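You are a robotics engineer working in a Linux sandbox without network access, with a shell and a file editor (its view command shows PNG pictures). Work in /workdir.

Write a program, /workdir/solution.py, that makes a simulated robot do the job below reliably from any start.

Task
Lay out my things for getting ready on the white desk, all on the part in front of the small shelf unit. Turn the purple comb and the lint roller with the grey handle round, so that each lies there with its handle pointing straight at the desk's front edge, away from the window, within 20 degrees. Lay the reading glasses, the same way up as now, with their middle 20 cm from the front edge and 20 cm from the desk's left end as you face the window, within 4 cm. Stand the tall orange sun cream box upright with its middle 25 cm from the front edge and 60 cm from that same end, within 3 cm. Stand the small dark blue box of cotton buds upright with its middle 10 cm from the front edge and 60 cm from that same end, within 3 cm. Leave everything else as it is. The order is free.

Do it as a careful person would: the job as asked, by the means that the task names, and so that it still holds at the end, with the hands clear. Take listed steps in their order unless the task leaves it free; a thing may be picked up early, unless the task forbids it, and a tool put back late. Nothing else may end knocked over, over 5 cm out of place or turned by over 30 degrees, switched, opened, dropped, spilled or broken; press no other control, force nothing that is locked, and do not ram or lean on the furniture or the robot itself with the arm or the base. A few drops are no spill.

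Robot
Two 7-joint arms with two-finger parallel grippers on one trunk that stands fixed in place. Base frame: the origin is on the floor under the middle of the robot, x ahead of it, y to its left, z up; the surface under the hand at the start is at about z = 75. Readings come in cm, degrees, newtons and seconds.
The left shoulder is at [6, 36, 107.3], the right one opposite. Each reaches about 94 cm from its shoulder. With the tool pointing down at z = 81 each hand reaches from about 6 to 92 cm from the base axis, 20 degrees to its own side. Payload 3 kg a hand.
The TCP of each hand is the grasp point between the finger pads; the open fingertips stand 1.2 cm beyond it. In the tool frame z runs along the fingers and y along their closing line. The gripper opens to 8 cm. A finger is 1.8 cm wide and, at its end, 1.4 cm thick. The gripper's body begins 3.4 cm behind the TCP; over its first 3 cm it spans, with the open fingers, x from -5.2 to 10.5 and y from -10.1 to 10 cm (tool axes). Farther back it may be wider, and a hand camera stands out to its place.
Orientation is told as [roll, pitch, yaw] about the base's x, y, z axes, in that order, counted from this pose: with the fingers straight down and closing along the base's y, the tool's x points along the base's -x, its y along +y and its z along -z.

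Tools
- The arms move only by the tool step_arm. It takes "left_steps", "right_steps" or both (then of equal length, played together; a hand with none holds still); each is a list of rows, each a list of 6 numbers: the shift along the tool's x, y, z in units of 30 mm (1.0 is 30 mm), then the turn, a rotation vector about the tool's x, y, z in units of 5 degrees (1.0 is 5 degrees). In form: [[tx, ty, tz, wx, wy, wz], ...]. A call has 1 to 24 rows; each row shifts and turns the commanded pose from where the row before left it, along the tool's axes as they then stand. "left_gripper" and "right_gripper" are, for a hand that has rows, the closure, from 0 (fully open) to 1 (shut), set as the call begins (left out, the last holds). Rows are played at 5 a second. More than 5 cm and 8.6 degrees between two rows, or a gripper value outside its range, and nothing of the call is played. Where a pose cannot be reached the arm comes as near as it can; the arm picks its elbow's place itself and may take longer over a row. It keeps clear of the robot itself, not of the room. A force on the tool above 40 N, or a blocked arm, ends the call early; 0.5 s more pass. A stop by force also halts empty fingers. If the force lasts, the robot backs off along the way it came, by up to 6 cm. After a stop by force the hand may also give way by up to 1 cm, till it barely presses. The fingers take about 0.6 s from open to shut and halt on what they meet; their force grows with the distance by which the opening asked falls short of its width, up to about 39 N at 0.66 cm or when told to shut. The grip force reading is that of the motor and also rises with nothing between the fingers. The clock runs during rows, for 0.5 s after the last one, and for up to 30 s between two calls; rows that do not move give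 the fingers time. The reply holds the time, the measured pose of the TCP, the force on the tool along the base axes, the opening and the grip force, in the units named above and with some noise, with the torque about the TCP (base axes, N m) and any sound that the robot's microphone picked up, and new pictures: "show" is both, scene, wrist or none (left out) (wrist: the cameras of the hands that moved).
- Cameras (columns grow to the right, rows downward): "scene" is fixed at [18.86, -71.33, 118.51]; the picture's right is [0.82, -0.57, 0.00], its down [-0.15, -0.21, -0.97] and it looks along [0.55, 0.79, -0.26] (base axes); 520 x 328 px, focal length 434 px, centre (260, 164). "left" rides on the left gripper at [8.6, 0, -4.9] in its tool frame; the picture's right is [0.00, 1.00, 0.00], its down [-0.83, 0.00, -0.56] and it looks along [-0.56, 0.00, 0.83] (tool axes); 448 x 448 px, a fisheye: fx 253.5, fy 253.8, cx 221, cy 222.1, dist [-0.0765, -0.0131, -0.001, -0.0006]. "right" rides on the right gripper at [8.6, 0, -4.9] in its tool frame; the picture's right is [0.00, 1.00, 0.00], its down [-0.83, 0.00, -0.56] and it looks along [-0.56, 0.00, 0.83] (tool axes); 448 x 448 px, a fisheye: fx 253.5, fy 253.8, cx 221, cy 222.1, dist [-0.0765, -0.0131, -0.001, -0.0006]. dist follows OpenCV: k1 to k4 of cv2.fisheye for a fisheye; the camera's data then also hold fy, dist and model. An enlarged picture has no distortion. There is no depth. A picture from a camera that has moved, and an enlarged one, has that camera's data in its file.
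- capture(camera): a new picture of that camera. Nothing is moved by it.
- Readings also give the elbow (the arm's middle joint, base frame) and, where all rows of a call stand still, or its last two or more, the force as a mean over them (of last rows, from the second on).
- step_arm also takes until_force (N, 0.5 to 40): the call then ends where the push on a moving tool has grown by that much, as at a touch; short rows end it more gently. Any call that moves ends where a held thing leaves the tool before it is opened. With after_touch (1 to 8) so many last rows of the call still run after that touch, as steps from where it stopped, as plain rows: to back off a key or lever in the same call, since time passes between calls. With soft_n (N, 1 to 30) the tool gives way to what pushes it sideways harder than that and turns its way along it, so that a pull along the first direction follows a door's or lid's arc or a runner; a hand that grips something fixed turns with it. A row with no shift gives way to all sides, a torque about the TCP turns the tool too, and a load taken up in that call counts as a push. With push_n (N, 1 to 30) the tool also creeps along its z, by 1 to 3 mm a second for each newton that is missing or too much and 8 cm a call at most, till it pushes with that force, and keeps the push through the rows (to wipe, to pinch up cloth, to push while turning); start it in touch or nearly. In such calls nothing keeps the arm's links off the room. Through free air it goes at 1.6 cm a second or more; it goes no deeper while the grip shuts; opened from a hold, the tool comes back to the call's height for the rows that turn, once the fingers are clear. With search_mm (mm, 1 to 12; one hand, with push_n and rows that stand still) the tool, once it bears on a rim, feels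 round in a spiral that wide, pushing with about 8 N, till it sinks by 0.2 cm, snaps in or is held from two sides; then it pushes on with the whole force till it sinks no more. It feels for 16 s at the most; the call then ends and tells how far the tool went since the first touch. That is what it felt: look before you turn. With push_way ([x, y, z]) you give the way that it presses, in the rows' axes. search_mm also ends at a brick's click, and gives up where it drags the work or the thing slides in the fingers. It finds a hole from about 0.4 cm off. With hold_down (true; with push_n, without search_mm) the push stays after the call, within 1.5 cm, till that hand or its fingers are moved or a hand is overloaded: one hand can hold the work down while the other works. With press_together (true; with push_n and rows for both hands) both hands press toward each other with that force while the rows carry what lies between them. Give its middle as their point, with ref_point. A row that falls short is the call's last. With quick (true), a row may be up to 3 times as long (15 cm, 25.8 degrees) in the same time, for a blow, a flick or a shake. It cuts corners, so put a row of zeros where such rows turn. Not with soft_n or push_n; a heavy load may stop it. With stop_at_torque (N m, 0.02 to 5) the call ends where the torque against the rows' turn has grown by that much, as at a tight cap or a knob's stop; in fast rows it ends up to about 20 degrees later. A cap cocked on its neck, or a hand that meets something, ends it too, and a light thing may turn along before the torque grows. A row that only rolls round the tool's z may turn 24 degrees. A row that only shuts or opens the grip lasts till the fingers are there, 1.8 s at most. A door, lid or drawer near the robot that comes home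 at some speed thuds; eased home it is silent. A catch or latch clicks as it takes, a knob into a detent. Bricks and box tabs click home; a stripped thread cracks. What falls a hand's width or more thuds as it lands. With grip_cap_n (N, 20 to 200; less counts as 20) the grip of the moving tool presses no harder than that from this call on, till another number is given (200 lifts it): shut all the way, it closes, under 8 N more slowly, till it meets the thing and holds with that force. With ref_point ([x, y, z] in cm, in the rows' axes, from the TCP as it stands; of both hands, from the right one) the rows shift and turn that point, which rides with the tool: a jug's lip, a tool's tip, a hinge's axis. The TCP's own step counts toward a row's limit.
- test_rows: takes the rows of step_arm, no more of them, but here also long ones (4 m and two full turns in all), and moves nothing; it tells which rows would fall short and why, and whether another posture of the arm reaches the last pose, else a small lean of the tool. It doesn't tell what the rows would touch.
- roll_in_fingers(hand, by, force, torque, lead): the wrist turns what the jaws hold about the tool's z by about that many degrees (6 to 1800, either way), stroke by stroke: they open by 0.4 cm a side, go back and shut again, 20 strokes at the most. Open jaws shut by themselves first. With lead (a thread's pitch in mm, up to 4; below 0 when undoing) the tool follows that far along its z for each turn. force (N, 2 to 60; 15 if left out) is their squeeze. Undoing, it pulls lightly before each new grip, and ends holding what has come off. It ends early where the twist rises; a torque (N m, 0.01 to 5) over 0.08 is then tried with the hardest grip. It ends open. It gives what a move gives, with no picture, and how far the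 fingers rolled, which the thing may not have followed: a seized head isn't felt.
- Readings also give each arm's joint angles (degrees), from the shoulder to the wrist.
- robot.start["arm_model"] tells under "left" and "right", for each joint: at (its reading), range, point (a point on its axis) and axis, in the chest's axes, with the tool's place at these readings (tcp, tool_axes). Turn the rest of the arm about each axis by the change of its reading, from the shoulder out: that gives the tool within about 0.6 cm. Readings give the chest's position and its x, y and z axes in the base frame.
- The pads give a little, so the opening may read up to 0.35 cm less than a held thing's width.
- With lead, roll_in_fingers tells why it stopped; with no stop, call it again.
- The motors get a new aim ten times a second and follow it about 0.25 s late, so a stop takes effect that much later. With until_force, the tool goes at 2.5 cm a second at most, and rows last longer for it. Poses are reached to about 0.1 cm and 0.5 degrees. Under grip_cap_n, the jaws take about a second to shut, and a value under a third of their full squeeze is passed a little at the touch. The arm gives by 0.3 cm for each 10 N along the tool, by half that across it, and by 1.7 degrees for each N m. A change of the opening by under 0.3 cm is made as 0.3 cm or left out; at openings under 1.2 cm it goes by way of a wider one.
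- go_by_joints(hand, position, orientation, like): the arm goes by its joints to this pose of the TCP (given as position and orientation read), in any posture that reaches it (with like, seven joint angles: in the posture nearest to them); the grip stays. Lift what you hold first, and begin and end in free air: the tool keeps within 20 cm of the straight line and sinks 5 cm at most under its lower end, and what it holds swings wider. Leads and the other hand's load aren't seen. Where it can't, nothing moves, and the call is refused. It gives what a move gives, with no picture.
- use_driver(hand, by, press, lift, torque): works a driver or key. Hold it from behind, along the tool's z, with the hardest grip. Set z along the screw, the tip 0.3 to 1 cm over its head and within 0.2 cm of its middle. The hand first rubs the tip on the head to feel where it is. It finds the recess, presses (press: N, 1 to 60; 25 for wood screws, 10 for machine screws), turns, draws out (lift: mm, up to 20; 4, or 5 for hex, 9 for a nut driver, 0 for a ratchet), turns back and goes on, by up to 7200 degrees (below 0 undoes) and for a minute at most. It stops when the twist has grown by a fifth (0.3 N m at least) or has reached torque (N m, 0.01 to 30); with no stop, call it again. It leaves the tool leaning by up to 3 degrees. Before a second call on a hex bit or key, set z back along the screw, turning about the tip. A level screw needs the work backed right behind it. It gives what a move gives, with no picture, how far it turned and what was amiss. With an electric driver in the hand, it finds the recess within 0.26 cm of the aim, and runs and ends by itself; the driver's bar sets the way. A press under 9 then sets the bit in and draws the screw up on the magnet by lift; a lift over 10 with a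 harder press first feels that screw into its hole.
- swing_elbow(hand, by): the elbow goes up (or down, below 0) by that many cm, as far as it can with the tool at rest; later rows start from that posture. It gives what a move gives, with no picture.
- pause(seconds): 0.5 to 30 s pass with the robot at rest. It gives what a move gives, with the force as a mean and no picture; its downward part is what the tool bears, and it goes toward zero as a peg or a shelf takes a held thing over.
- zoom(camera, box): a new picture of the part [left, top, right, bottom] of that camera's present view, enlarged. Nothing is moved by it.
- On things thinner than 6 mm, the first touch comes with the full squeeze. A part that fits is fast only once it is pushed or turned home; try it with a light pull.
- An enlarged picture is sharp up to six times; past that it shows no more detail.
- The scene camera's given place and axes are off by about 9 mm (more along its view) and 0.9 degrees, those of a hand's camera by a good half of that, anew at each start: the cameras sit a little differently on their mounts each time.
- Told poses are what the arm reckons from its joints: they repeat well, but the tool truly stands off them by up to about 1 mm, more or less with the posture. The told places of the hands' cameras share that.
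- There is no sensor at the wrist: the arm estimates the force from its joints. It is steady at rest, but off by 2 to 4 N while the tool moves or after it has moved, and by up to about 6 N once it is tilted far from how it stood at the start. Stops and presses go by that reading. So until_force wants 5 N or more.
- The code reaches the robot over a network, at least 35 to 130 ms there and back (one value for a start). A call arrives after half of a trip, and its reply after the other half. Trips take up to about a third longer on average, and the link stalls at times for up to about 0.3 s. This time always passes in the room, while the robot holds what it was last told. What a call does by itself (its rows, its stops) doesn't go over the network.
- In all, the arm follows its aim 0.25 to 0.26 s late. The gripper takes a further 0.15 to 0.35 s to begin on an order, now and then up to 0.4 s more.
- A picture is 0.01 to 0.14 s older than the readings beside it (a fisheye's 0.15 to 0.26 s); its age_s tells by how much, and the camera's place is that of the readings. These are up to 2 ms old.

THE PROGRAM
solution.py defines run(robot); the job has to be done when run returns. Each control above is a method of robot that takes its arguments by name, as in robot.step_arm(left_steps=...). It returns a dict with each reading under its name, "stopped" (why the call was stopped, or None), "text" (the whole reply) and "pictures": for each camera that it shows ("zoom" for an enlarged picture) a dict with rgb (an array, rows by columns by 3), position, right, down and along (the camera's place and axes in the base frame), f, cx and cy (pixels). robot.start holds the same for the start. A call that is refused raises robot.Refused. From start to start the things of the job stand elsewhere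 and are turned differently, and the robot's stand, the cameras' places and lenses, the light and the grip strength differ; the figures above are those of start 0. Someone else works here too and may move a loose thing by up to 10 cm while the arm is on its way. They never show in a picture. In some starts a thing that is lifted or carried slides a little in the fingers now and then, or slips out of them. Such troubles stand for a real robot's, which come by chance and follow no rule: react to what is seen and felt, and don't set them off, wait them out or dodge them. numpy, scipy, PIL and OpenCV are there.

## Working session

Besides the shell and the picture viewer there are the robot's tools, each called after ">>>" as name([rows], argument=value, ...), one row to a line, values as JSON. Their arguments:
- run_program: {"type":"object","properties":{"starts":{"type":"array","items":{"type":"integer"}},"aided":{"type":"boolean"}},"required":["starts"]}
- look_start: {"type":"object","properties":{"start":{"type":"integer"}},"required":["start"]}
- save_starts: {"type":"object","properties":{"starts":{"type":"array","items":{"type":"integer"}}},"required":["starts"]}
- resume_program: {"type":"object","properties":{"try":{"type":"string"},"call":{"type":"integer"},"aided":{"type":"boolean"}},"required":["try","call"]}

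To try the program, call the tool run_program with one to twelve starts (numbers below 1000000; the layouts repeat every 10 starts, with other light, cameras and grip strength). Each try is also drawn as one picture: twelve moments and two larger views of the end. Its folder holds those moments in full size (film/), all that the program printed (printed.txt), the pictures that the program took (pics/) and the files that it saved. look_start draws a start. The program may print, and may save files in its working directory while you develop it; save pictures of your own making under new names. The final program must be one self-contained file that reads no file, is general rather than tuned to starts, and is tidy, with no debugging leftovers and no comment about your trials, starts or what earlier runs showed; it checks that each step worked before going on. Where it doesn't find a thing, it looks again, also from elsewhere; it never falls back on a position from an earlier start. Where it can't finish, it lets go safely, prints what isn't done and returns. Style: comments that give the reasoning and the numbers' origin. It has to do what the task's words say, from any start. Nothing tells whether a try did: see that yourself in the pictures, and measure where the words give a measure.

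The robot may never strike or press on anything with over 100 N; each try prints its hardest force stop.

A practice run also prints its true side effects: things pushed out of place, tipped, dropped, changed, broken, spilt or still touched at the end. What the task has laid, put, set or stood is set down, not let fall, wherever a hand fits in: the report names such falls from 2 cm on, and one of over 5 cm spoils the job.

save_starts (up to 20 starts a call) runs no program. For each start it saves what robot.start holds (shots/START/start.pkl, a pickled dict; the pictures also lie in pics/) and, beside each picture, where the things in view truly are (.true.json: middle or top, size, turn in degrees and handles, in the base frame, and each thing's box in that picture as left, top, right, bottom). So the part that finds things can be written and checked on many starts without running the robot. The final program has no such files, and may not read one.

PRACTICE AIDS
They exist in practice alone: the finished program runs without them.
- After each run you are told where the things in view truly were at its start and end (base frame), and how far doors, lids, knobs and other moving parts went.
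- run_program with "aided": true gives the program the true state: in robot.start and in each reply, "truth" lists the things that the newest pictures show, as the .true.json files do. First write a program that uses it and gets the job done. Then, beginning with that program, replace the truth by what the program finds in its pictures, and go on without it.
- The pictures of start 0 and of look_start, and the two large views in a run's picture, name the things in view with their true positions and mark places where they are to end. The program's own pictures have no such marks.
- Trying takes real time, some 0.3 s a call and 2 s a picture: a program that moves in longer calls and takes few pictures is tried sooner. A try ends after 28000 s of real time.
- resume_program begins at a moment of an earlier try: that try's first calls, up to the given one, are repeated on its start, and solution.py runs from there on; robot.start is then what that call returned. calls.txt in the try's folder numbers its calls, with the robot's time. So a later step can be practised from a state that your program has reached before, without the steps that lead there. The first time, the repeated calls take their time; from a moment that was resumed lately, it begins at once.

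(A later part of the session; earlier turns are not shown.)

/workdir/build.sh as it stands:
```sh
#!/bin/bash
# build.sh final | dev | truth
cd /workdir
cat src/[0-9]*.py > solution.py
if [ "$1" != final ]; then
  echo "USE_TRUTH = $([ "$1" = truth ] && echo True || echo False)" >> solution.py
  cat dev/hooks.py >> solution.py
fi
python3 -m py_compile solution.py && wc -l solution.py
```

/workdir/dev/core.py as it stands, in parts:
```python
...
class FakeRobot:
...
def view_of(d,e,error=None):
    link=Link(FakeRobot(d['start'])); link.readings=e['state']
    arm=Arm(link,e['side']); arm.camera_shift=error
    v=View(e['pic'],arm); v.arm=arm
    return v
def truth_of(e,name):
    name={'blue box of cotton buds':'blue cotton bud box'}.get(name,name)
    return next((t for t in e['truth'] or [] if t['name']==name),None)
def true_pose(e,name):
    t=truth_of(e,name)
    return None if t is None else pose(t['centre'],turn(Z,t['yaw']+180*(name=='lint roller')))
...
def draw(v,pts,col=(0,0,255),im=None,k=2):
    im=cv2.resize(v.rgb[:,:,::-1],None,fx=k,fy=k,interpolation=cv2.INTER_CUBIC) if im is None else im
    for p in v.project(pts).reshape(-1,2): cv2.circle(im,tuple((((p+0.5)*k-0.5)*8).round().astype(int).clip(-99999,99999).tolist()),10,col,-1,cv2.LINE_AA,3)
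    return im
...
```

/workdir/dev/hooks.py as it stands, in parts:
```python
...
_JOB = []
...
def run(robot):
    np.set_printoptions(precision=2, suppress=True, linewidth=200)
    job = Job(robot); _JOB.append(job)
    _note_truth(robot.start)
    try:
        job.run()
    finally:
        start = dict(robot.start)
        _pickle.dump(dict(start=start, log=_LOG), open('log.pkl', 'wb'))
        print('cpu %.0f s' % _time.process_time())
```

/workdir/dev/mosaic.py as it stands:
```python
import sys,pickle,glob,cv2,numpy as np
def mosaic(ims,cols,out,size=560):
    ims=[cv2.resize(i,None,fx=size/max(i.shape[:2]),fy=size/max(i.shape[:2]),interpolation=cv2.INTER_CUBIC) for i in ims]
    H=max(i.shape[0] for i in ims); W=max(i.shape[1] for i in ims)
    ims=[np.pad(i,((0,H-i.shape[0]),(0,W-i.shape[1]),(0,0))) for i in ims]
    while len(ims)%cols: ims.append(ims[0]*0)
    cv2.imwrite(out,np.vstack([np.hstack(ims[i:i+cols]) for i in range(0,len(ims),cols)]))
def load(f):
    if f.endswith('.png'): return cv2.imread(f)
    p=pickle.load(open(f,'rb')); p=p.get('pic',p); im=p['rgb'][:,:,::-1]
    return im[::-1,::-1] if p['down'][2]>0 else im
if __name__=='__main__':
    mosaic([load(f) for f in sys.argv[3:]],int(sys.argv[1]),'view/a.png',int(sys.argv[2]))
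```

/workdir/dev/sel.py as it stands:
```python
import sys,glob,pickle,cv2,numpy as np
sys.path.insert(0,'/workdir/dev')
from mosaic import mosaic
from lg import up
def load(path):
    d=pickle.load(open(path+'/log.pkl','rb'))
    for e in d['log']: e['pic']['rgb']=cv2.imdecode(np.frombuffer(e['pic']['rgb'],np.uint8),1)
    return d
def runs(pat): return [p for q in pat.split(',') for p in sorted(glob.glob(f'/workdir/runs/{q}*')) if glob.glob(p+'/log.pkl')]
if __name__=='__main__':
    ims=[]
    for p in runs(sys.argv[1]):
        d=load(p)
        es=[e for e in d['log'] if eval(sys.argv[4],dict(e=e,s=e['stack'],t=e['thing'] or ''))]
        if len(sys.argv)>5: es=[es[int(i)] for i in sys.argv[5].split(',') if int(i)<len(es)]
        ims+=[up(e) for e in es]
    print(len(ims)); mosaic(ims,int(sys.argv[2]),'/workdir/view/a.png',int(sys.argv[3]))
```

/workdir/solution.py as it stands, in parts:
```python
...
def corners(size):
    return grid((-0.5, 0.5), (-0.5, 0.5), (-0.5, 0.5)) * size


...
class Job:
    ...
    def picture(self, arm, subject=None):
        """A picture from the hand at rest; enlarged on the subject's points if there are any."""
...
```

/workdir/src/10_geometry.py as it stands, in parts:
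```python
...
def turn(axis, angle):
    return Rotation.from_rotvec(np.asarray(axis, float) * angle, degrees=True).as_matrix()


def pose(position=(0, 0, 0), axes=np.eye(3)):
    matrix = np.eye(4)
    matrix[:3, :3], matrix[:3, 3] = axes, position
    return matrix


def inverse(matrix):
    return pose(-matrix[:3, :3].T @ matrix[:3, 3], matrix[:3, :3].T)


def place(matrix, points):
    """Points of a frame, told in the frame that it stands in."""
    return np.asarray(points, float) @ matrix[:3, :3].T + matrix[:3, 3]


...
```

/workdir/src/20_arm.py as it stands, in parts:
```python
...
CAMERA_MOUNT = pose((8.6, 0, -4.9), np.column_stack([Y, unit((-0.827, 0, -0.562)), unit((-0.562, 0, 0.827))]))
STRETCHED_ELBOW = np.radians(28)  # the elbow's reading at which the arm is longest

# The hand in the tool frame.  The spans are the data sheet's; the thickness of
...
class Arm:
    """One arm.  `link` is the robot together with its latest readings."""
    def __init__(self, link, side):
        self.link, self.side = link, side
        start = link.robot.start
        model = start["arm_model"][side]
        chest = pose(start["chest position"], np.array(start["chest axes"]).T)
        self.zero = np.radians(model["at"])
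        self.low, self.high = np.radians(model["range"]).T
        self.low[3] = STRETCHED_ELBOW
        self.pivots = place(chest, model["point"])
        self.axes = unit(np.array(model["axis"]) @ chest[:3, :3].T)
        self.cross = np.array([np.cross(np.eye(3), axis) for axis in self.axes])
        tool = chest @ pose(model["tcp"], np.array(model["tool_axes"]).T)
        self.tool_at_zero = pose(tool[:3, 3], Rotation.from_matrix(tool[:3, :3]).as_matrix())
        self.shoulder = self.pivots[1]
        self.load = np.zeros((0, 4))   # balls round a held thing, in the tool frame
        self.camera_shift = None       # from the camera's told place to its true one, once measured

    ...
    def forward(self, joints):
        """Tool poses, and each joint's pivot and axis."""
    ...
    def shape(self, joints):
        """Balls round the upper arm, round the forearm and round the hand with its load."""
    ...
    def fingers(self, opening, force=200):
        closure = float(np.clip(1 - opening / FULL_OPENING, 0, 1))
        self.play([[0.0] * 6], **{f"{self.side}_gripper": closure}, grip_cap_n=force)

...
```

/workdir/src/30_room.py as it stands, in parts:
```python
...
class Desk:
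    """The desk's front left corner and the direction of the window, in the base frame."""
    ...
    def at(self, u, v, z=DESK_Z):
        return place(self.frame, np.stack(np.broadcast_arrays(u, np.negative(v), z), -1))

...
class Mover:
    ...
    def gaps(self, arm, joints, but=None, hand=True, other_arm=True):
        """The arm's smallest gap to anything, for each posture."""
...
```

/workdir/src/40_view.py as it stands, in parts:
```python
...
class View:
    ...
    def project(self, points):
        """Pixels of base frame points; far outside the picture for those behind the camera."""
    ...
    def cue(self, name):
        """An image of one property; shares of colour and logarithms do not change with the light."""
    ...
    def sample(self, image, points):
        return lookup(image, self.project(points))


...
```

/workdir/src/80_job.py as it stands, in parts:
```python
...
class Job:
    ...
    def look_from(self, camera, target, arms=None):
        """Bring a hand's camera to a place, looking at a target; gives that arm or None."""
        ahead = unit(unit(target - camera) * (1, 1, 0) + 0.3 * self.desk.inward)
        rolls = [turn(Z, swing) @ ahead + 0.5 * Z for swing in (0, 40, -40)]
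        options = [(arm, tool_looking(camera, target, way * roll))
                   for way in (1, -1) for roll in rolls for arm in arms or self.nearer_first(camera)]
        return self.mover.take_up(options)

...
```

>>> resume_program(try="runs/006_start11", call=96, aided=true)

```text
start 11: the program crashed; ended at 131 s after 7 calls; force stops 0; side effects: none; picture: runs/009_start11/film.png
truly, at the start (base frame, cm): purple comb middle [45.8, 54.4, 75.2], turned -96.0 degrees; window desk top top [52.0, 52.0, 75.0], turned -45.0 degrees; lint roller middle [55.2, 46.7, 77.6], turned -135.0 degrees; reading glasses middle [56.5, 71.1, 103.9], turned -15.0 degrees; orange sun cream box middle [70.0, 66.1, 97.5], turned -45.0 degrees; blue cotton bud box middle [68.4, 63.3, 94.3], turned -45.0 degrees; white compact middle [59.9, 70.8, 102.1], turned -38.0 degrees; upper pink drawer middle [60.1, 72.9, 96.8], slid to 0.0 (shut 0.0, open 9.0)
truly, at the end (base frame, cm): purple comb middle [46.1, 57.1, 75.2], turned -135.0 degrees; window desk top top [52.0, 52.0, 75.0], turned -45.0 degrees; lint roller middle [58.1, 44.6, 77.6], turned 44.0 degrees; reading glasses middle [40.9, 67.7, 76.4], turned 45.0 degrees; orange sun cream box middle [70.0, 66.1, 97.5], turned -45.0 degrees; blue cotton bud box middle [68.4, 63.3, 94.3], turned -45.0 degrees; green game counter middle [45.3, 83.7, 95.0], turned -83.0 degrees; purple game counter middle [46.9, 82.7, 94.3], turned -32.0 degrees; red game counter middle [46.4, 83.7, 91.4], turned -44.0 degrees; pink game counter middle [46.4, 85.0, 92.4], turned -38.0 degrees; yellow game counter middle [46.5, 85.6, 94.6], turned -37.0 degrees; clear plastic cup middle [47.7, 84.3, 95.0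], turned -45.0 degrees; black ballpoint pen middle [43.6, 90.3, 96.8], turned -45.0 degrees; orange game counter middle [46.8, 85.1, 90.7], turned -45.0 degrees; blue ballpoint pen middle [44.7, 89.4, 97.4], turned -45.0 degrees; pink game counter middle [49.0, 82.9, 94.9], turned -37.0 degrees
truly, parts that move: upper pink drawer slides from 0 (shut) to 90 (open) mm: 0 at the start, 0 to 0 on the way, 0 at the end; brown hair clip jaw turns from 0 (shut) to 55 (open) degrees: -0 at the start, -0 to -0 on the way, -0 at the end; black hair clip jaw turns from 0 (shut) to 55 (open) degrees: -0 at the start, -0 to -0 on the way, -0 at the end; lower pink drawer slides from 0 (shut) to 90 (open) mm: 0 at the start, 0 to 0 on the way, 0 at the end; black hair clip jaw turns from 0 (shut) to 55 (open) degrees: -0 at the start, -0 to -0 on the way, -0 at the end; bottom left organiser drawer slides from 0 (shut) to 85 (open) mm: 0 at the start, 0 to 0 on the way, 0 at the end; bottom centre organiser drawer slides from 0 (shut) to 85 (open) mm: 0 at the start, 0 to 0 on the way, 0 at the end; middle centre organiser drawer slides from 0 (shut) to 85 (open) mm: 0 at the start, 0 to 0 on the way, 0 at the end
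call
    reply = getattr(self.robot, name)(**arguments)
           ~~~~~~~~~~~~^^
Refused: it found no way there; nothing moved

During handling of the above exception, another exception occurred:

Traceback (most recent call last):
  File "solution.py", line 299, in hop
    reply = self.link.call("go_by_joints", hand=self.side, position=target[:3, 3].tolist(),
  File "solution.py", line 1275, in _logged
    reply = _call(self, name, **kw)
  File "solution.py", line 318, in call
    reply = getattr(self.robot, name)(**arguments)
Refused: it found no way there; nothing moved

During handling of the above exception, another exception occurred:

Traceback (most recent call last):
  File "solution.py", line 1304, in run
    job.run()
    ~~~~~~~^^
  File "solution.py", line 1316, in _run
    arm = self.look_from(camera, target, self.arms[:1])
  File "solution.py", line 1106, in look_from
    return self.mover.take_up(options)
           ~~~~~~~~~~~~~~~~~~^^^^^^^^^
  File "solution.py", line 478, in take_up
    self.travel(arm, min(joints, key=lambda posture: np.linalg.norm(posture - arm.joints)), but)
    ~~~~~~~~~~~^^^^^^^^^^^^^^^^^^^^^^^^^^^^^^^^^^^^^^^^^^^^^^^^^^^^^^^^^^^^^^^^^^^^^^^^^^^^^^^^^
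  File "solution.py", line 446, in travel
    self.go_along(arm, way)
    ~~~~~~~~~~~~~^^^^^^^^^^
  File "solution.py", line 454, in go_along
    arm.hop(part)
    ~~~~~~~^^^^^^
  File "solution.py", line 305, in hop
    self.hop(joints, splits - 1)
    ~~~~~~~~^^^^^^^^^^^^^^^^^^^^
  File "solution.py", line 304, in hop
    self.hop((self.joints + joints) / 2, splits - 1)
    ~~~~~~~~^^^^^^^^^^^^^^^^^^^^^^^^^^^^^^^^^^^^^^^^
  File "solution.py", line 303, in hop
    raise Setback(f"the {self.side} arm refuses a move: {refusal}")
<run_path>.Setback: the left arm refuses a move: it found no way there; nothing moved
```

```bash
cd /workdir && head -20 runs/009_start11/printed.txt; cut -c1-330 runs/009_start11/calls.txt | tail -14; ls runs/009_start11 runs/009_start11/pics; grep -l "no way there" runs/*/printed.txt; grep -c -i refus runs/*/calls.txt
```

```text
cpu 1 s
Traceback (most recent call last):
  File "solution.py", line 299, in hop
    reply = self.link.call("go_by_joints", hand=self.side, position=target[:3, 3].tolist(),
  File "solution.py", line 1275, in _logged
    reply = _call(self, name, **kw)
  File "solution.py", line 318, in call
    reply = getattr(self.robot, name)(**arguments)
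Refused: it found no way there; nothing moved

During handling of the above exception, another exception occurred:

Traceback (most recent call last):
  File "solution.py", line 299, in hop
87 112.3 s go_by_joints
88 113.4 s pause
89 113.5 s zoom
90 115.2 s step_arm
91 118.8 s step_arm
92 120.1 s step_arm
93 121.3 s step_arm
94 122.7 s step_arm
95 123.9 s pause
96 124.0 s zoom
97 125.2 s step_arm
98 126.1 s step_arm
99 128.9 s go_by_joints
100 130.8 s go_by_joints
runs/009_start11:
calls.txt
film
film.png
log.pkl
pics
printed.txt
solution.py

runs/009_start11/pics:
117_zoom.json
117_zoom.png
runs/009_start11/printed.txt
runs/003_start3/calls.txt:0
runs/004_start1/calls.txt:0
runs/005_start0/calls.txt:0
runs/006_start11/calls.txt:0
runs/006_start12/calls.txt:0
runs/006_start13/calls.txt:0
runs/006_start14/calls.txt:0
runs/006_start15/calls.txt:0
runs/006_start16/calls.txt:0
runs/007_start14/calls.txt:0
runs/008_start12/calls.txt:0
runs/008_start14/calls.txt:0
runs/008_start20/calls.txt:0
runs/008_start27/calls.txt:0
runs/008_start28/calls.txt:0
runs/008_start29/calls.txt:0
runs/009_start11/calls.txt:0
```

```bash
cd /workdir && cat > dev/t9.py <<'EOF'
exec(open('/workdir/dev/core.py').read())
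d=load('runs/009_start11'); st=d['start']
print({k:v for k,v in st.items() if 'left' in k})
print(st['arm_model']['left'])
d0=load('runs/006_start11')
print(d0['start']['arm_model']['left'])
EOF
python3 dev/t9.py
```

```text
{'left_position': [40.87, 67.75, 87.74], 'left_orientation': [-0.2, -0.2, 45.0], 'left_wrist_force': [-0.3, -0.4, -0.3], 'left_ft_torque': [0.08, -0.05, 0.12], 'left_grip_width': 5.03, 'left_grip_force': 0.1, 'left_joint angles': [-79.8, 8.9, 36.2, 143.0, -10.1, 30.1, 9.9], 'left_elbow': [12.8, 46.39, 137.5]}
{'at': [-18.4, -42.22, -4.92, 129.28, -3.12, 92.71, -22.0], 'range': [[-164.0, 164.0], [-99.0, 99.0], [-164.0, 164.0], [6.0, 174.0], [-164.0, 164.0], [-33.0, 179.0], [-209.0, 119.0]], 'point': [[6.0, 36.0, 0.0], [6.0, 36.0, 0.0], [-14.15, 29.3, 23.4], [-8.6, 31.89, 28.92], [26.35, 46.68, 39.05], [26.35, 46.68, 39.05], [34.53, 49.98, 28.37]], 'axis': [[0.0, 0.0, -1.0], [-0.3156, 0.9489, 0.0], [0.6377, 0.2121, -0.7405], [-0.3747, 0.9253, -0.0577], [-0.9247, -0.3775, -0.0494], [-0.3779, 0.9259, -0.0033], [-0.0032, 0.0022, 1.0]], 'slides': [False, False, False, False, False, False, False], 'tcp': [34.57, 49.96, 18.37], 'tool_axes': [[-1.0, -0.0034, -0.0032], [-0.0034, 1.0, -0.0022], [0.0032, -0.0022, -1.0]]}
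{'at': [-18.4, -42.22, -4.92, 129.28, -3.12, 92.71, -22.0], 'range': [[-164.0, 164.0], [-99.0, 99.0], [-164.0, 164.0], [6.0, 174.0], [-164.0, 164.0], [-33.0, 179.0], [-209.0, 119.0]], 'point': [[6.0, 36.0, 0.0], [6.0, 36.0, 0.0], [-14.15, 29.3, 23.4], [-8.6, 31.89, 28.92], [26.35, 46.68, 39.05], [26.35, 46.68, 39.05], [34.53, 49.98, 28.37]], 'axis': [[0.0, 0.0, -1.0], [-0.3156, 0.9489, 0.0], [0.6377, 0.2121, -0.7405], [-0.3747, 0.9253, -0.0577], [-0.9247, -0.3775, -0.0494], [-0.3779, 0.9259, -0.0033], [-0.0032, 0.0022, 1.0]], 'slides': [False, False, False, False, False, False, False], 'tcp': [34.57, 49.96, 18.37], 'tool_axes': [[-1.0, -0.0034, -0.0032], [-0.0034, 1.0, -0.0022], [0.0032, -0.0022, -1.0]]}
```

```bash
cd /workdir && cat > dev/t9.py <<'EOF'
exec(open('/workdir/dev/core.py').read())
d=load('runs/009_start11'); st=dict(d['start'])
job=Job(FakeRobot(st)); self=job
self.desk = self.mover.desk = Desk(np.array([52., 52, 75]) - turn(Z, 45) @ [16.7, -39, 0], 45)
arm=self.arms[0]
def hop(self,j,splits=2):
    T=self.forward(j)[0][0]
    print(np.degrees(j), T[:3,3], T[:3,2], job.mover.gaps(self,j))
    st['left_joint angles']=np.degrees(j).tolist()
Arm.hop=hop
st['left_grip_width']=8
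target = self.desk.at(20, 20, 76.4)
print(self.look_from(self.desk.at(-2,20,90.4),target,self.arms[:1]))
EOF
python3 dev/t9.py
```

```text
[-32.28 -17.99 -33.38 154.52 -55.88  19.44  44.88] [ 28.19  76.6  100.  ] [ 0.09  0.48 -0.87] [6.03]
[  15.25  -44.88 -102.97  166.04 -101.66    8.78   79.85] [30.07 60.71 88.54] [ 0.57  0.08 -0.82] [2.19]
<__main__.Arm object at 0x7fa9029278c0>
```

```bash
cd /workdir && cat > dev/t9.py <<'EOF'
exec(open('/workdir/dev/core.py').read())
r=[]
for p in runs('005,006,008'):
    d=pickle.load(open(p+'/log.pkl','rb'))
    for e in d['log']:
        for s in ('left','right'): r.append(tuple(e['state'][s+'_joint angles']))
r=np.array(sorted(set(r),key=lambda j:-j[3])); print(r[:12])
EOF
sed -i '1a import pickle' dev/t9.py; python3 dev/t9.py
```

```text
[[  70.6   24.8 -104.5  157.5 -151.2   23.6    9.5]
 [ -84.5    4.6   56.8  150.5   -8.5   27.2 -155.2]
 [ -63.5    1.5   41.3  150.2   -1.7   28.9 -116.9]
 [ -61.6   14.4   35.2  149.   -24.7   20.7 -100. ]
 [ -56.5   20.3   28.5  147.   -32.1   17.9  -94.6]
 [ -68.4   21.8   34.7  146.6  -39.2   19.5 -133. ]
 [ -50.7   25.    21.3  145.2  -39.4   14.3  -88.7]
 [ -79.8    8.9   36.2  143.   -10.1   30.1    9.9]
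 [ -35.7    3.9   27.3  141.9 -130.3   62.9  -27.3]
 [ -73.3   22.5   26.6  140.5  -28.    21.5   22.8]
 [ -70.    34.7   72.3  138.6 -154.8   36.8  -50.3]
 [  -8.5   32.7   37.7  137.2 -114.2   97.8  -22. ]]
```

```bash
cd /workdir && python3 - <<'EOF'
import re
p='src/20_arm.py'; s=open(p).read()
s=s.replace("""STRETCHED_ELBOW = np.radians(28)  # the elbow's reading at which the arm is longest
""","""ELBOW_RANGE = np.radians((28, 160))  # from the arm at its longest to the hand close to the shoulder
""").replace("self.low[3] = STRETCHED_ELBOW","self.low[3], self.high[3] = ELBOW_RANGE")
open(p,'w').write(s)
EOF
./build.sh truth; cat >> solution.py <<'EOF'
def _run(self):
    self.desk = self.mover.desk = Desk(np.array([52., 52, 75]) - turn(Z, 45) @ [16.7, -39, 0], 45)
    self.things = self.mover.things = []
    target = self.desk.at(20, 20, 76.4)
    for arm in self.arms: arm.fingers(8)
    for du, dv, dz in ((-20, 0, 14), (-14, 14, 14), (-14, -14, 14), (0, 22, 14), (0, -20, 16), (-3, 0, 24), (-7, 7, 22), (2, 8, 30), (-20, 8, 9), (-12, 0, 20), (6, 12, 20)):
        camera = self.desk.at(20 + du, 20 + dv, 76.4 + dz)
        try:
            arm = self.look_from(camera, target)
        except Setback as e:
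            print(e); continue
        print(du, dv, dz, arm is not None and arm.side)
        if arm: self.picture(arm, target + corners(np.array([11, 11, 3])))
Job.run = _run
EOF
```

```text
1308 solution.py
```

>>> resume_program(try="runs/006_start11", call=96, aided=true)

```text
start 11: the program crashed; ended at 131 s after 5 calls; force stops 0; side effects: none; picture: runs/010_start11/film.png
truly, at the start (base frame, cm): purple comb middle [45.8, 54.4, 75.2], turned -96.0 degrees; window desk top top [52.0, 52.0, 75.0], turned -45.0 degrees; lint roller middle [55.2, 46.7, 77.6], turned -135.0 degrees; reading glasses middle [56.5, 71.1, 103.9], turned -15.0 degrees; orange sun cream box middle [70.0, 66.1, 97.5], turned -45.0 degrees; blue cotton bud box middle [68.4, 63.3, 94.3], turned -45.0 degrees; white compact middle [59.9, 70.8, 102.1], turned -38.0 degrees; upper pink drawer middle [60.1, 72.9, 96.8], slid to 0.0 (shut 0.0, open 9.0)
truly, at the end (base frame, cm): purple comb middle [46.1, 57.1, 75.2], turned -135.0 degrees; window desk top top [52.0, 52.0, 75.0], turned -45.0 degrees; lint roller middle [58.1, 44.6, 77.6], turned 44.0 degrees; reading glasses middle [40.9, 67.7, 76.4], turned 45.0 degrees; orange sun cream box middle [70.0, 66.1, 97.5], turned -45.0 degrees; blue cotton bud box middle [68.4, 63.3, 94.3], turned -45.0 degrees; brown hair clip jaw middle [64.3, 64.3, 91.7], turned to -0.0 degrees (shut 0.0, open 55.0); lower pink drawer middle [60.1, 72.9, 91.9], slid to 0.0 (shut 0.0, open 9.0); upper pink drawer middle [60.1, 72.9, 96.8], slid to 0.0 (shut 0.0, open 9.0); blue card case middle [52.2, 81.3, 90.5], turned -45.0 degrees; white compact middle [59.9, 70.8, 102.1], turned -38.0 degrees; blue card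 case middle [52.4, 81.4, 91.6], turned -43.0 degrees; black hair clip jaw middle [67.8, 60.9, 91.7], turned to -0.0 degrees (shut 0.0, open 55.0); red game counter middle [46.4, 83.7, 91.4], turned -44.0 degrees; green game counter middle [45.3, 83.7, 95.0], turned -83.0 degrees; pink mini chest middle [61.2, 73.9, 95.9], turned -45.0 degrees
truly, parts that move: upper pink drawer slides from 0 (shut) to 90 (open) mm: 0 at the start, 0 to 0 on the way, 0 at the end; lower pink drawer slides from 0 (shut) to 90 (open) mm: 0 at the start, 0 to 0 on the way, 0 at the end; brown hair clip jaw turns from 0 (shut) to 55 (open) degrees: -0 at the start, -0 to -0 on the way, -0 at the end; black hair clip jaw turns from 0 (shut) to 55 (open) degrees: -0 at the start, -0 to -0 on the way, -0 at the end
-20 0 14 False
-14 14 14 left
cpu 1 s
Traceback (most recent call last):
  File "solution.py", line 1304, in run
    job.run()
    ~~~~~~~^^
  File "solution.py", line 1321, in _run
    if arm: self.picture(arm, target + corners(np.array([11, 11, 3])))
            ~~~~~~~~~~~~^^^^^^^^^^^^^^^^^^^^^^^^^^^^^^^^^^^^^^^^^^^^^^
  File "solution.py", line 1089, in picture
    whole = View(self.link.robot.start["pictures"][arm.side])
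                 ~~~~~~~~~~~~~~~~~~~~~~~~~~~~~~~~~^^^^^^^^^^
KeyError: 'left'
```

```bash
cd /workdir && tail -16 solution.py > /tmp/tail.py && python3 - <<'EOF'
p='dev/hooks.py'; s=open(p).read()
s=s.replace("""    job = Job(robot); _JOB.append(job)
""","""    if 'left' not in (robot.start.get('pictures') or {}) or 'right' not in robot.start['pictures']:
        robot.start['pictures'] = {side: robot.capture(camera=side)['pictures'][side] for side in ('left', 'right')}
    job = Job(robot); _JOB.append(job)
""")
open(p,'w').write(s)
EOF
./build.sh truth; sed -n '/^def _run/,$p' /tmp/tail.py >> solution.py; tail -16 solution.py | head -3
```

```text
1310 solution.py
        _pickle.dump(dict(start=start, log=_LOG), open('log.pkl', 'wb'))
        print('cpu %.0f s' % _time.process_time())
def _run(self):
```

>>> resume_program(try="runs/006_start11", call=96, aided=true)

```text
start 11: the program ran to its end; ended at 180 s after 40 calls; force stops 0; side effects: none; picture: runs/011_start11/film.png
truly, at the start (base frame, cm): purple comb middle [45.8, 54.4, 75.2], turned -96.0 degrees; window desk top top [52.0, 52.0, 75.0], turned -45.0 degrees; lint roller middle [55.2, 46.7, 77.6], turned -135.0 degrees; reading glasses middle [56.5, 71.1, 103.9], turned -15.0 degrees; orange sun cream box middle [70.0, 66.1, 97.5], turned -45.0 degrees; blue cotton bud box middle [68.4, 63.3, 94.3], turned -45.0 degrees; white compact middle [59.9, 70.8, 102.1], turned -38.0 degrees; upper pink drawer middle [60.1, 72.9, 96.8], slid to 0.0 (shut 0.0, open 9.0)
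truly, at the end (base frame, cm): purple comb middle [46.1, 57.1, 75.2], turned -135.0 degrees; window desk top top [52.0, 52.0, 75.0], turned -45.0 degrees; lint roller middle [58.1, 44.6, 77.6], turned 44.0 degrees; reading glasses middle [40.9, 67.7, 76.4], turned 45.0 degrees; orange sun cream box middle [70.0, 66.1, 97.5], turned -45.0 degrees; blue cotton bud box middle [68.4, 63.3, 94.3], turned -45.0 degrees; green game counter middle [45.3, 83.7, 95.0], turned -83.0 degrees; red game counter middle [46.4, 83.7, 91.4], turned -44.0 degrees; blue card case middle [52.2, 81.3, 90.5], turned -45.0 degrees; pink game counter middle [46.4, 85.0, 92.4], turned -38.0 degrees; blue card case middle [52.4, 81.4, 91.6], turned -43.0 degrees; clear plastic cup middle [47.7, 84.3, 95.0], turned -45.0 degrees; orange game counter middle [46.8, 85.1, 90.7], turned -45.0 degrees; yellow game counter middle [46.5, 85.6, 94.6], turned -37.0 degrees; lower pink drawer middle [60.1, 72.9, 91.9], slid to 0.0 (shut 0.0, open 9.0); upper pink drawer middle [60.1, 72.9, 96.8], slid to 0.0 (shut 0.0, open 9.0)
truly, parts that move: upper pink drawer slides from 0 (shut) to 90 (open) mm: 0 at the start, 0 to 0 on the way, 0 at the end; lower pink drawer slides from 0 (shut) to 90 (open) mm: 0 at the start, 0 to 0 on the way, 0 at the end; brown hair clip jaw turns from 0 (shut) to 55 (open) degrees: -0 at the start, -0 to -0 on the way, -0 at the end; black hair clip jaw turns from 0 (shut) to 55 (open) degrees: -0 at the start, -0 to -0 on the way, -0 at the end; black hair clip jaw turns from 0 (shut) to 55 (open) degrees: -0 at the start, -0 to -0 on the way, -0 at the end; black hair clip jaw turns from 0 (shut) to 55 (open) degrees: -0 at the start, -0 to -0 on the way, -0 at the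 end
-20 0 14 False
-14 14 14 left
-14 -14 14 left
0 22 14 left
0 -20 16 left
-3 0 24 left
-7 7 22 left
2 8 30 left
-20 8 9 False
-12 0 20 left
6 12 20 False
cpu 2 s
```

```bash
cd /workdir && cat > dev/t6.py <<'EOF'
exec(open('/workdir/dev/core.py').read())
d=load('runs/011_start11')
ims=[]
for e in d['log']:
    v=view_of(d,e,np.array([0.5,0.29,-0.25])); T=true_pose(e,'reading glasses')
    im=draw(v,place(T,corners(np.array([13,2.3,2.9]))),k=2)
    eye=place(inverse(T),v.origin); print(eye, T[:3,3], truth_of(e,'reading glasses'))
    ims.append(im)
mosaic(ims,4,'view/a.png',500)
EOF
python3 dev/t6.py | cut -c1-260
```

```text
[-14.55 -14.11  14.1 ] [40.9 67.7 76.4] {'name': 'reading glasses', 'centre': [40.9, 67.7, 76.4], 'size': [13.0, 2.3, 2.9], 'yaw': 45.0, 'tilt': 0, 'foot_top_z': [75.0, 77.9]}
[-14.22  14.58  13.95] [40.9 67.7 76.4] {'name': 'reading glasses', 'centre': [40.9, 67.7, 76.4], 'size': [13.0, 2.3, 2.9], 'yaw': 45.0, 'tilt': 0, 'foot_top_z': [75.0, 77.9]}
[ -0.13 -22.55  13.94] [40.9 67.7 76.4] {'name': 'reading glasses', 'centre': [40.9, 67.7, 76.4], 'size': [13.0, 2.3, 2.9], 'yaw': 45.0, 'tilt': 0, 'foot_top_z': [75.0, 77.9]}
[ 0.4  20.5  16.16] [40.9 67.7 76.4] {'name': 'reading glasses', 'centre': [40.9, 67.7, 76.4], 'size': [13.0, 2.3, 2.9], 'yaw': 45.0, 'tilt': 0, 'foot_top_z': [75.0, 77.9]}
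[-2.72 -0.2  24.51] [40.9 67.7 76.4] {'name': 'reading glasses', 'centre': [40.9, 67.7, 76.4], 'size': [13.0, 2.3, 2.9], 'yaw': 45.0, 'tilt': 0, 'foot_top_z': [75.0, 77.9]}
[-7.42 -7.23 22.25] [40.9 67.7 76.4] {'name': 'reading glasses', 'centre': [40.9, 67.7, 76.4], 'size': [13.0, 2.3, 2.9], 'yaw': 45.0, 'tilt': 0, 'foot_top_z': [75.0, 77.9]}
[ 2.5  -8.01 30.47] [40.9 67.7 76.4] {'name': 'reading glasses', 'centre': [40.9, 67.7, 76.4], 'size': [13.0, 2.3, 2.9], 'yaw': 45.0, 'tilt': 0, 'foot_top_z': [75.0, 77.9]}
[-12.45   0.33  20.24] [40.9 67.7 76.4] {'name': 'reading glasses', 'centre': [40.9, 67.7, 76.4], 'size': [13.0, 2.3, 2.9], 'yaw': 45.0, 'tilt': 0, 'foot_top_z': [75.0, 77.9]}
```

View /workdir/view/a.png

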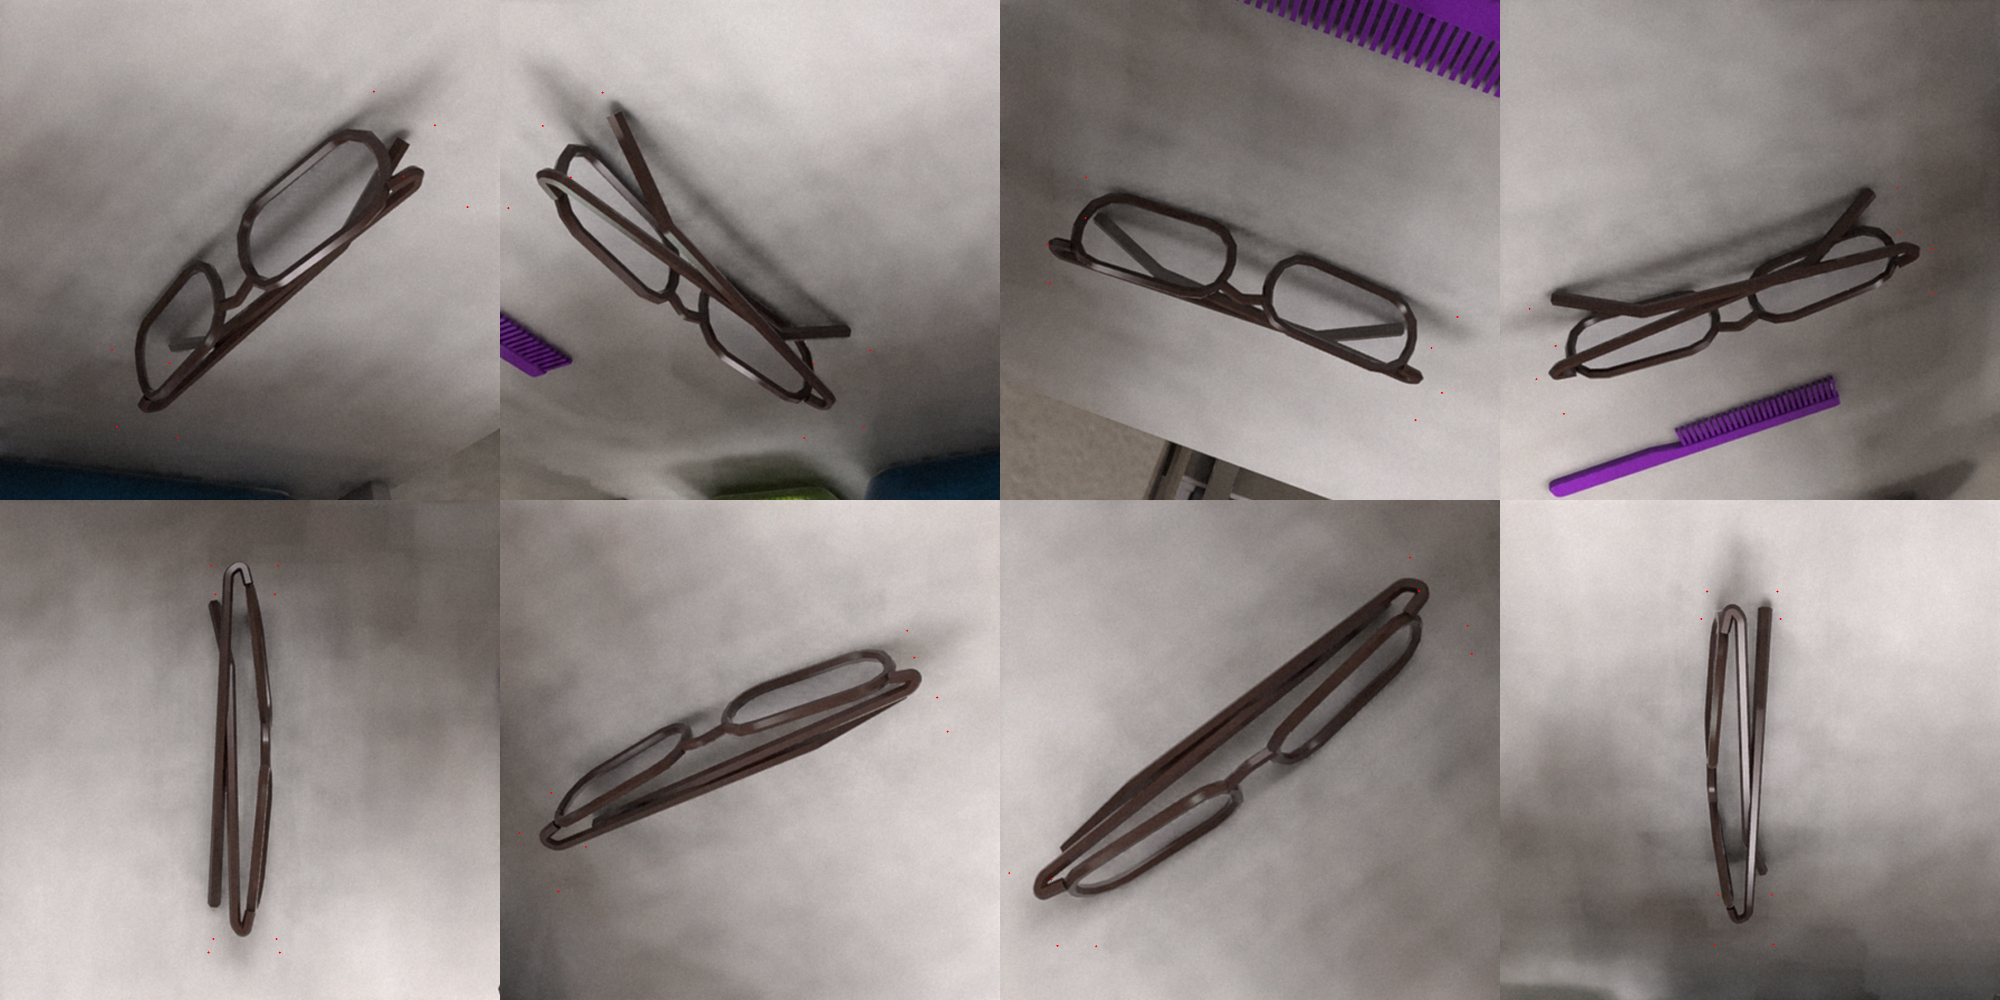

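```bash
cd /workdir && cat > dev/t6.py <<'EOF'
exec(open('/workdir/dev/core.py').read())
d=load('runs/011_start11')
vs=[view_of(d,e,np.array([0.5,0.29,-0.25])) for e in d['log']]; T=true_pose(d['log'][0],'reading glasses')
def dark(v):
    L=v.cue('lightness'); bg=cv2.morphologyEx(L,cv2.MORPH_CLOSE,np.ones((41,41),np.uint8)); return np.clip((bg-L)/0.7,0,1).astype(np.float32)
D=[dark(v) for v in vs]
xs,ys,zs=np.arange(-7,7,0.07),np.arange(-2,2,0.07),np.arange(-2,2,0.07)
P=np.stack(np.meshgrid(xs,ys,zs,indexing='ij'),-1); W=place(T,P)
S=np.array([v.sample(cv2.dilate(x,np.ones((3,3))),W) for v,x in zip(vs,D)])
S=np.sort(S,0)[1:4].mean(0)
def show(M,a,b):
    im=cv2.resize((np.clip(M.T[::-1],0,1)**3*255).astype(np.uint8),None,fx=7,fy=7,interpolation=cv2.INTER_CUBIC); im=cv2.cvtColor(im,cv2.COLOR_GRAY2BGR)
    for x in range(-7,8):
        for y in range(-2,3): cv2.circle(im,(int((x+7)*100+3),int(im.shape[0]-(y+2)*100-3)),3,(0,255,255) if x%5 and y else (0,0,255),-1)
    return im
ims=[show(S.max(2),0,0),show(S[:,ys<-0.35].max(1),0,0),show(S[:,ys>-0.1].max(1),0,0)]
cv2.imwrite('view/a.png',np.vstack(ims))
EOF
python3 dev/t6.py | cut -c1-260
```

```text
(no output)
```

View /workdir/view/a.png

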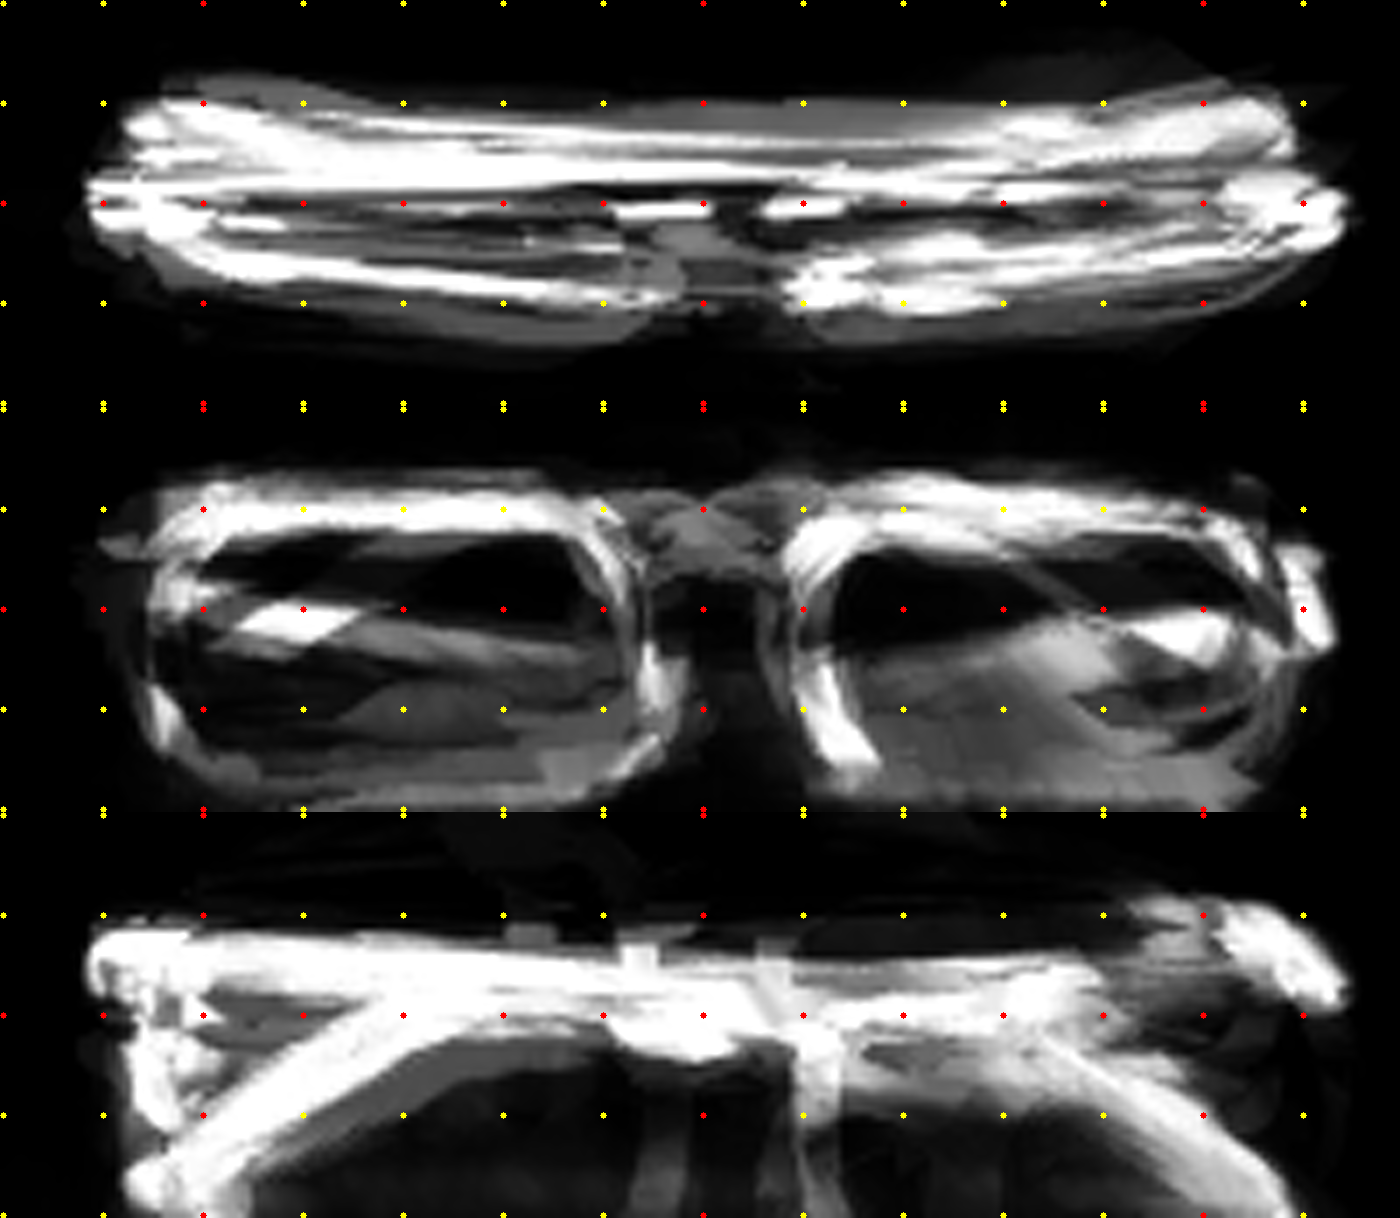

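```bash
cd /workdir && cat > dev/t6.py <<'EOF'
exec(open('/workdir/dev/core.py').read())
from scipy.optimize import minimize
d=load('runs/011_start11')
vs=[view_of(d,e,np.array([0.5,0.29,-0.25])) for e in d['log']]; T=true_pose(d['log'][0],'reading glasses')
def dark(v):
    L=v.cue('lightness'); bg=cv2.morphologyEx(L,cv2.MORPH_CLOSE,np.ones((41,41),np.uint8)); return np.clip((bg-L)/0.7,0,1).astype(np.float32)
D=[dark(v) for v in vs]
F=[v.frame.copy() for v in vs]
names='cx a b cz y0 ky  bz0 bz1  hx hy hz  Ay Az Ax2 Ay2 Az2 Ay3 Az3  By Bz By2 Bz2 By3 Bz3'.split()
p0=np.array([3.2,2.4,1.3,-0.2,-1.0,0.1, 0.5,0.75, 6.3,-0.1,0.6, 0.2,0.6,2.7,0.7,0.1,0.9,-1.5, 0.1,0.6,0.45,0.0,0.8,-1.5]+[0]*6+[0,0,0,0])
def wire(p):
    cx,a,b,cz,y0,ky,bz0,bz1,hx,hy,hz,Ay,Az,x2,Ay2,Az2,Ay3,Az3,By,Bz,By2,Bz2,By3,Bz3=p[:24]
    L=[]
    t=np.linspace(0,2*np.pi,25); e=0.6
    for s in (1,-1):
        x=cx+a*np.sign(np.cos(t))*abs(np.cos(t))**e; z=cz+b*np.sign(np.sin(t))*abs(np.sin(t))**e
        L.append(np.c_[s*x,y0+ky*x,z])
        L.append(np.array([(0,y0,bz1),(s*(cx-a+0.1),y0+ky*0.8,bz0)]))
        L.append(np.array([(s*(cx+a-0.1),y0+ky*(cx+a),hz),(s*hx,hy,hz)]))
    L.append(np.array([(-hx,Ay,Az),(x2,Ay2,Az2),(5.2,Ay3,Az3)]))
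    L.append(np.array([(hx,By,Bz),(-x2,By2,Bz2),(-5.2,By3,Bz3)]))
    return L
def pts(p):
    out=[]
    for l in wire(p):
        n=2 if len(l)>5 else 3 if len(l)==2 else 14
        for a,b in zip(l,l[1:]): out+=[a+(b-a)*(i+.5)/n for i in range(n)]
    return np.array(out)
def setup(p):
    for v,f in zip(vs,F): v.frame=f@pose(p[24:27],Rotation.from_rotvec(p[27:30],degrees=True).as_matrix())
for sig in (6,3,2):
    B=[ndimage.gaussian_filter(x,sig) for x in D]
    def cost(p):
        setup(p); W=place(T,pts(p))
        c=0
        for v,b in zip(vs,B):
            q=v.project(W); c-=np.minimum(ndimage.map_coordinates(b,q.T[::-1],order=1),0.95).mean()
        return c+0.05*((p[24:30])**2).sum()+(0.3 if sig==6 else 0.05)*((p[:24]-pi[:24])**2).sum()
    if sig==6: pi=p0.copy()
    r=minimize(cost,p0,method='BFGS',options=dict(eps=0.01,maxiter=60)); p0=r.x; print(sig,r.fun)
print(dict(zip(names,p0.round(2).tolist())),p0[24:30])
setup(p0)
mosaic([draw(v,place(T,pts(p0)),(0,255,0),k=1) for v in vs],4,'view/a.png',500)
EOF
time python3 dev/t6.py | cut -c1-600
```

```text
6 -5.456120512983299
3 -6.585352530344479
2 -6.84158050046777
{'cx': 3.15, 'a': 2.44, 'b': 1.38, 'cz': -0.0, 'y0': -0.93, 'ky': 0.08, 'bz0': 0.61, 'bz1': 0.94, 'hx': 6.14, 'hy': 0.05, 'hz': 0.87, 'Ay': 0.17, 'Az': 0.93, 'Ax2': 3.0, 'Ay2': 0.58, 'Az2': 0.41, 'Ay3': 0.88, 'Az3': -1.17, 'By': 0.27, 'Bz': 0.86, 'By2': 0.73, 'Bz2': 0.29, 'By3': 0.9, 'Bz3': -1.25} [-0.04 -0.    0.2  -0.76  0.46  0.14]
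real	0m7.118s
user	0m7.118s
sys	0m0.138s
```

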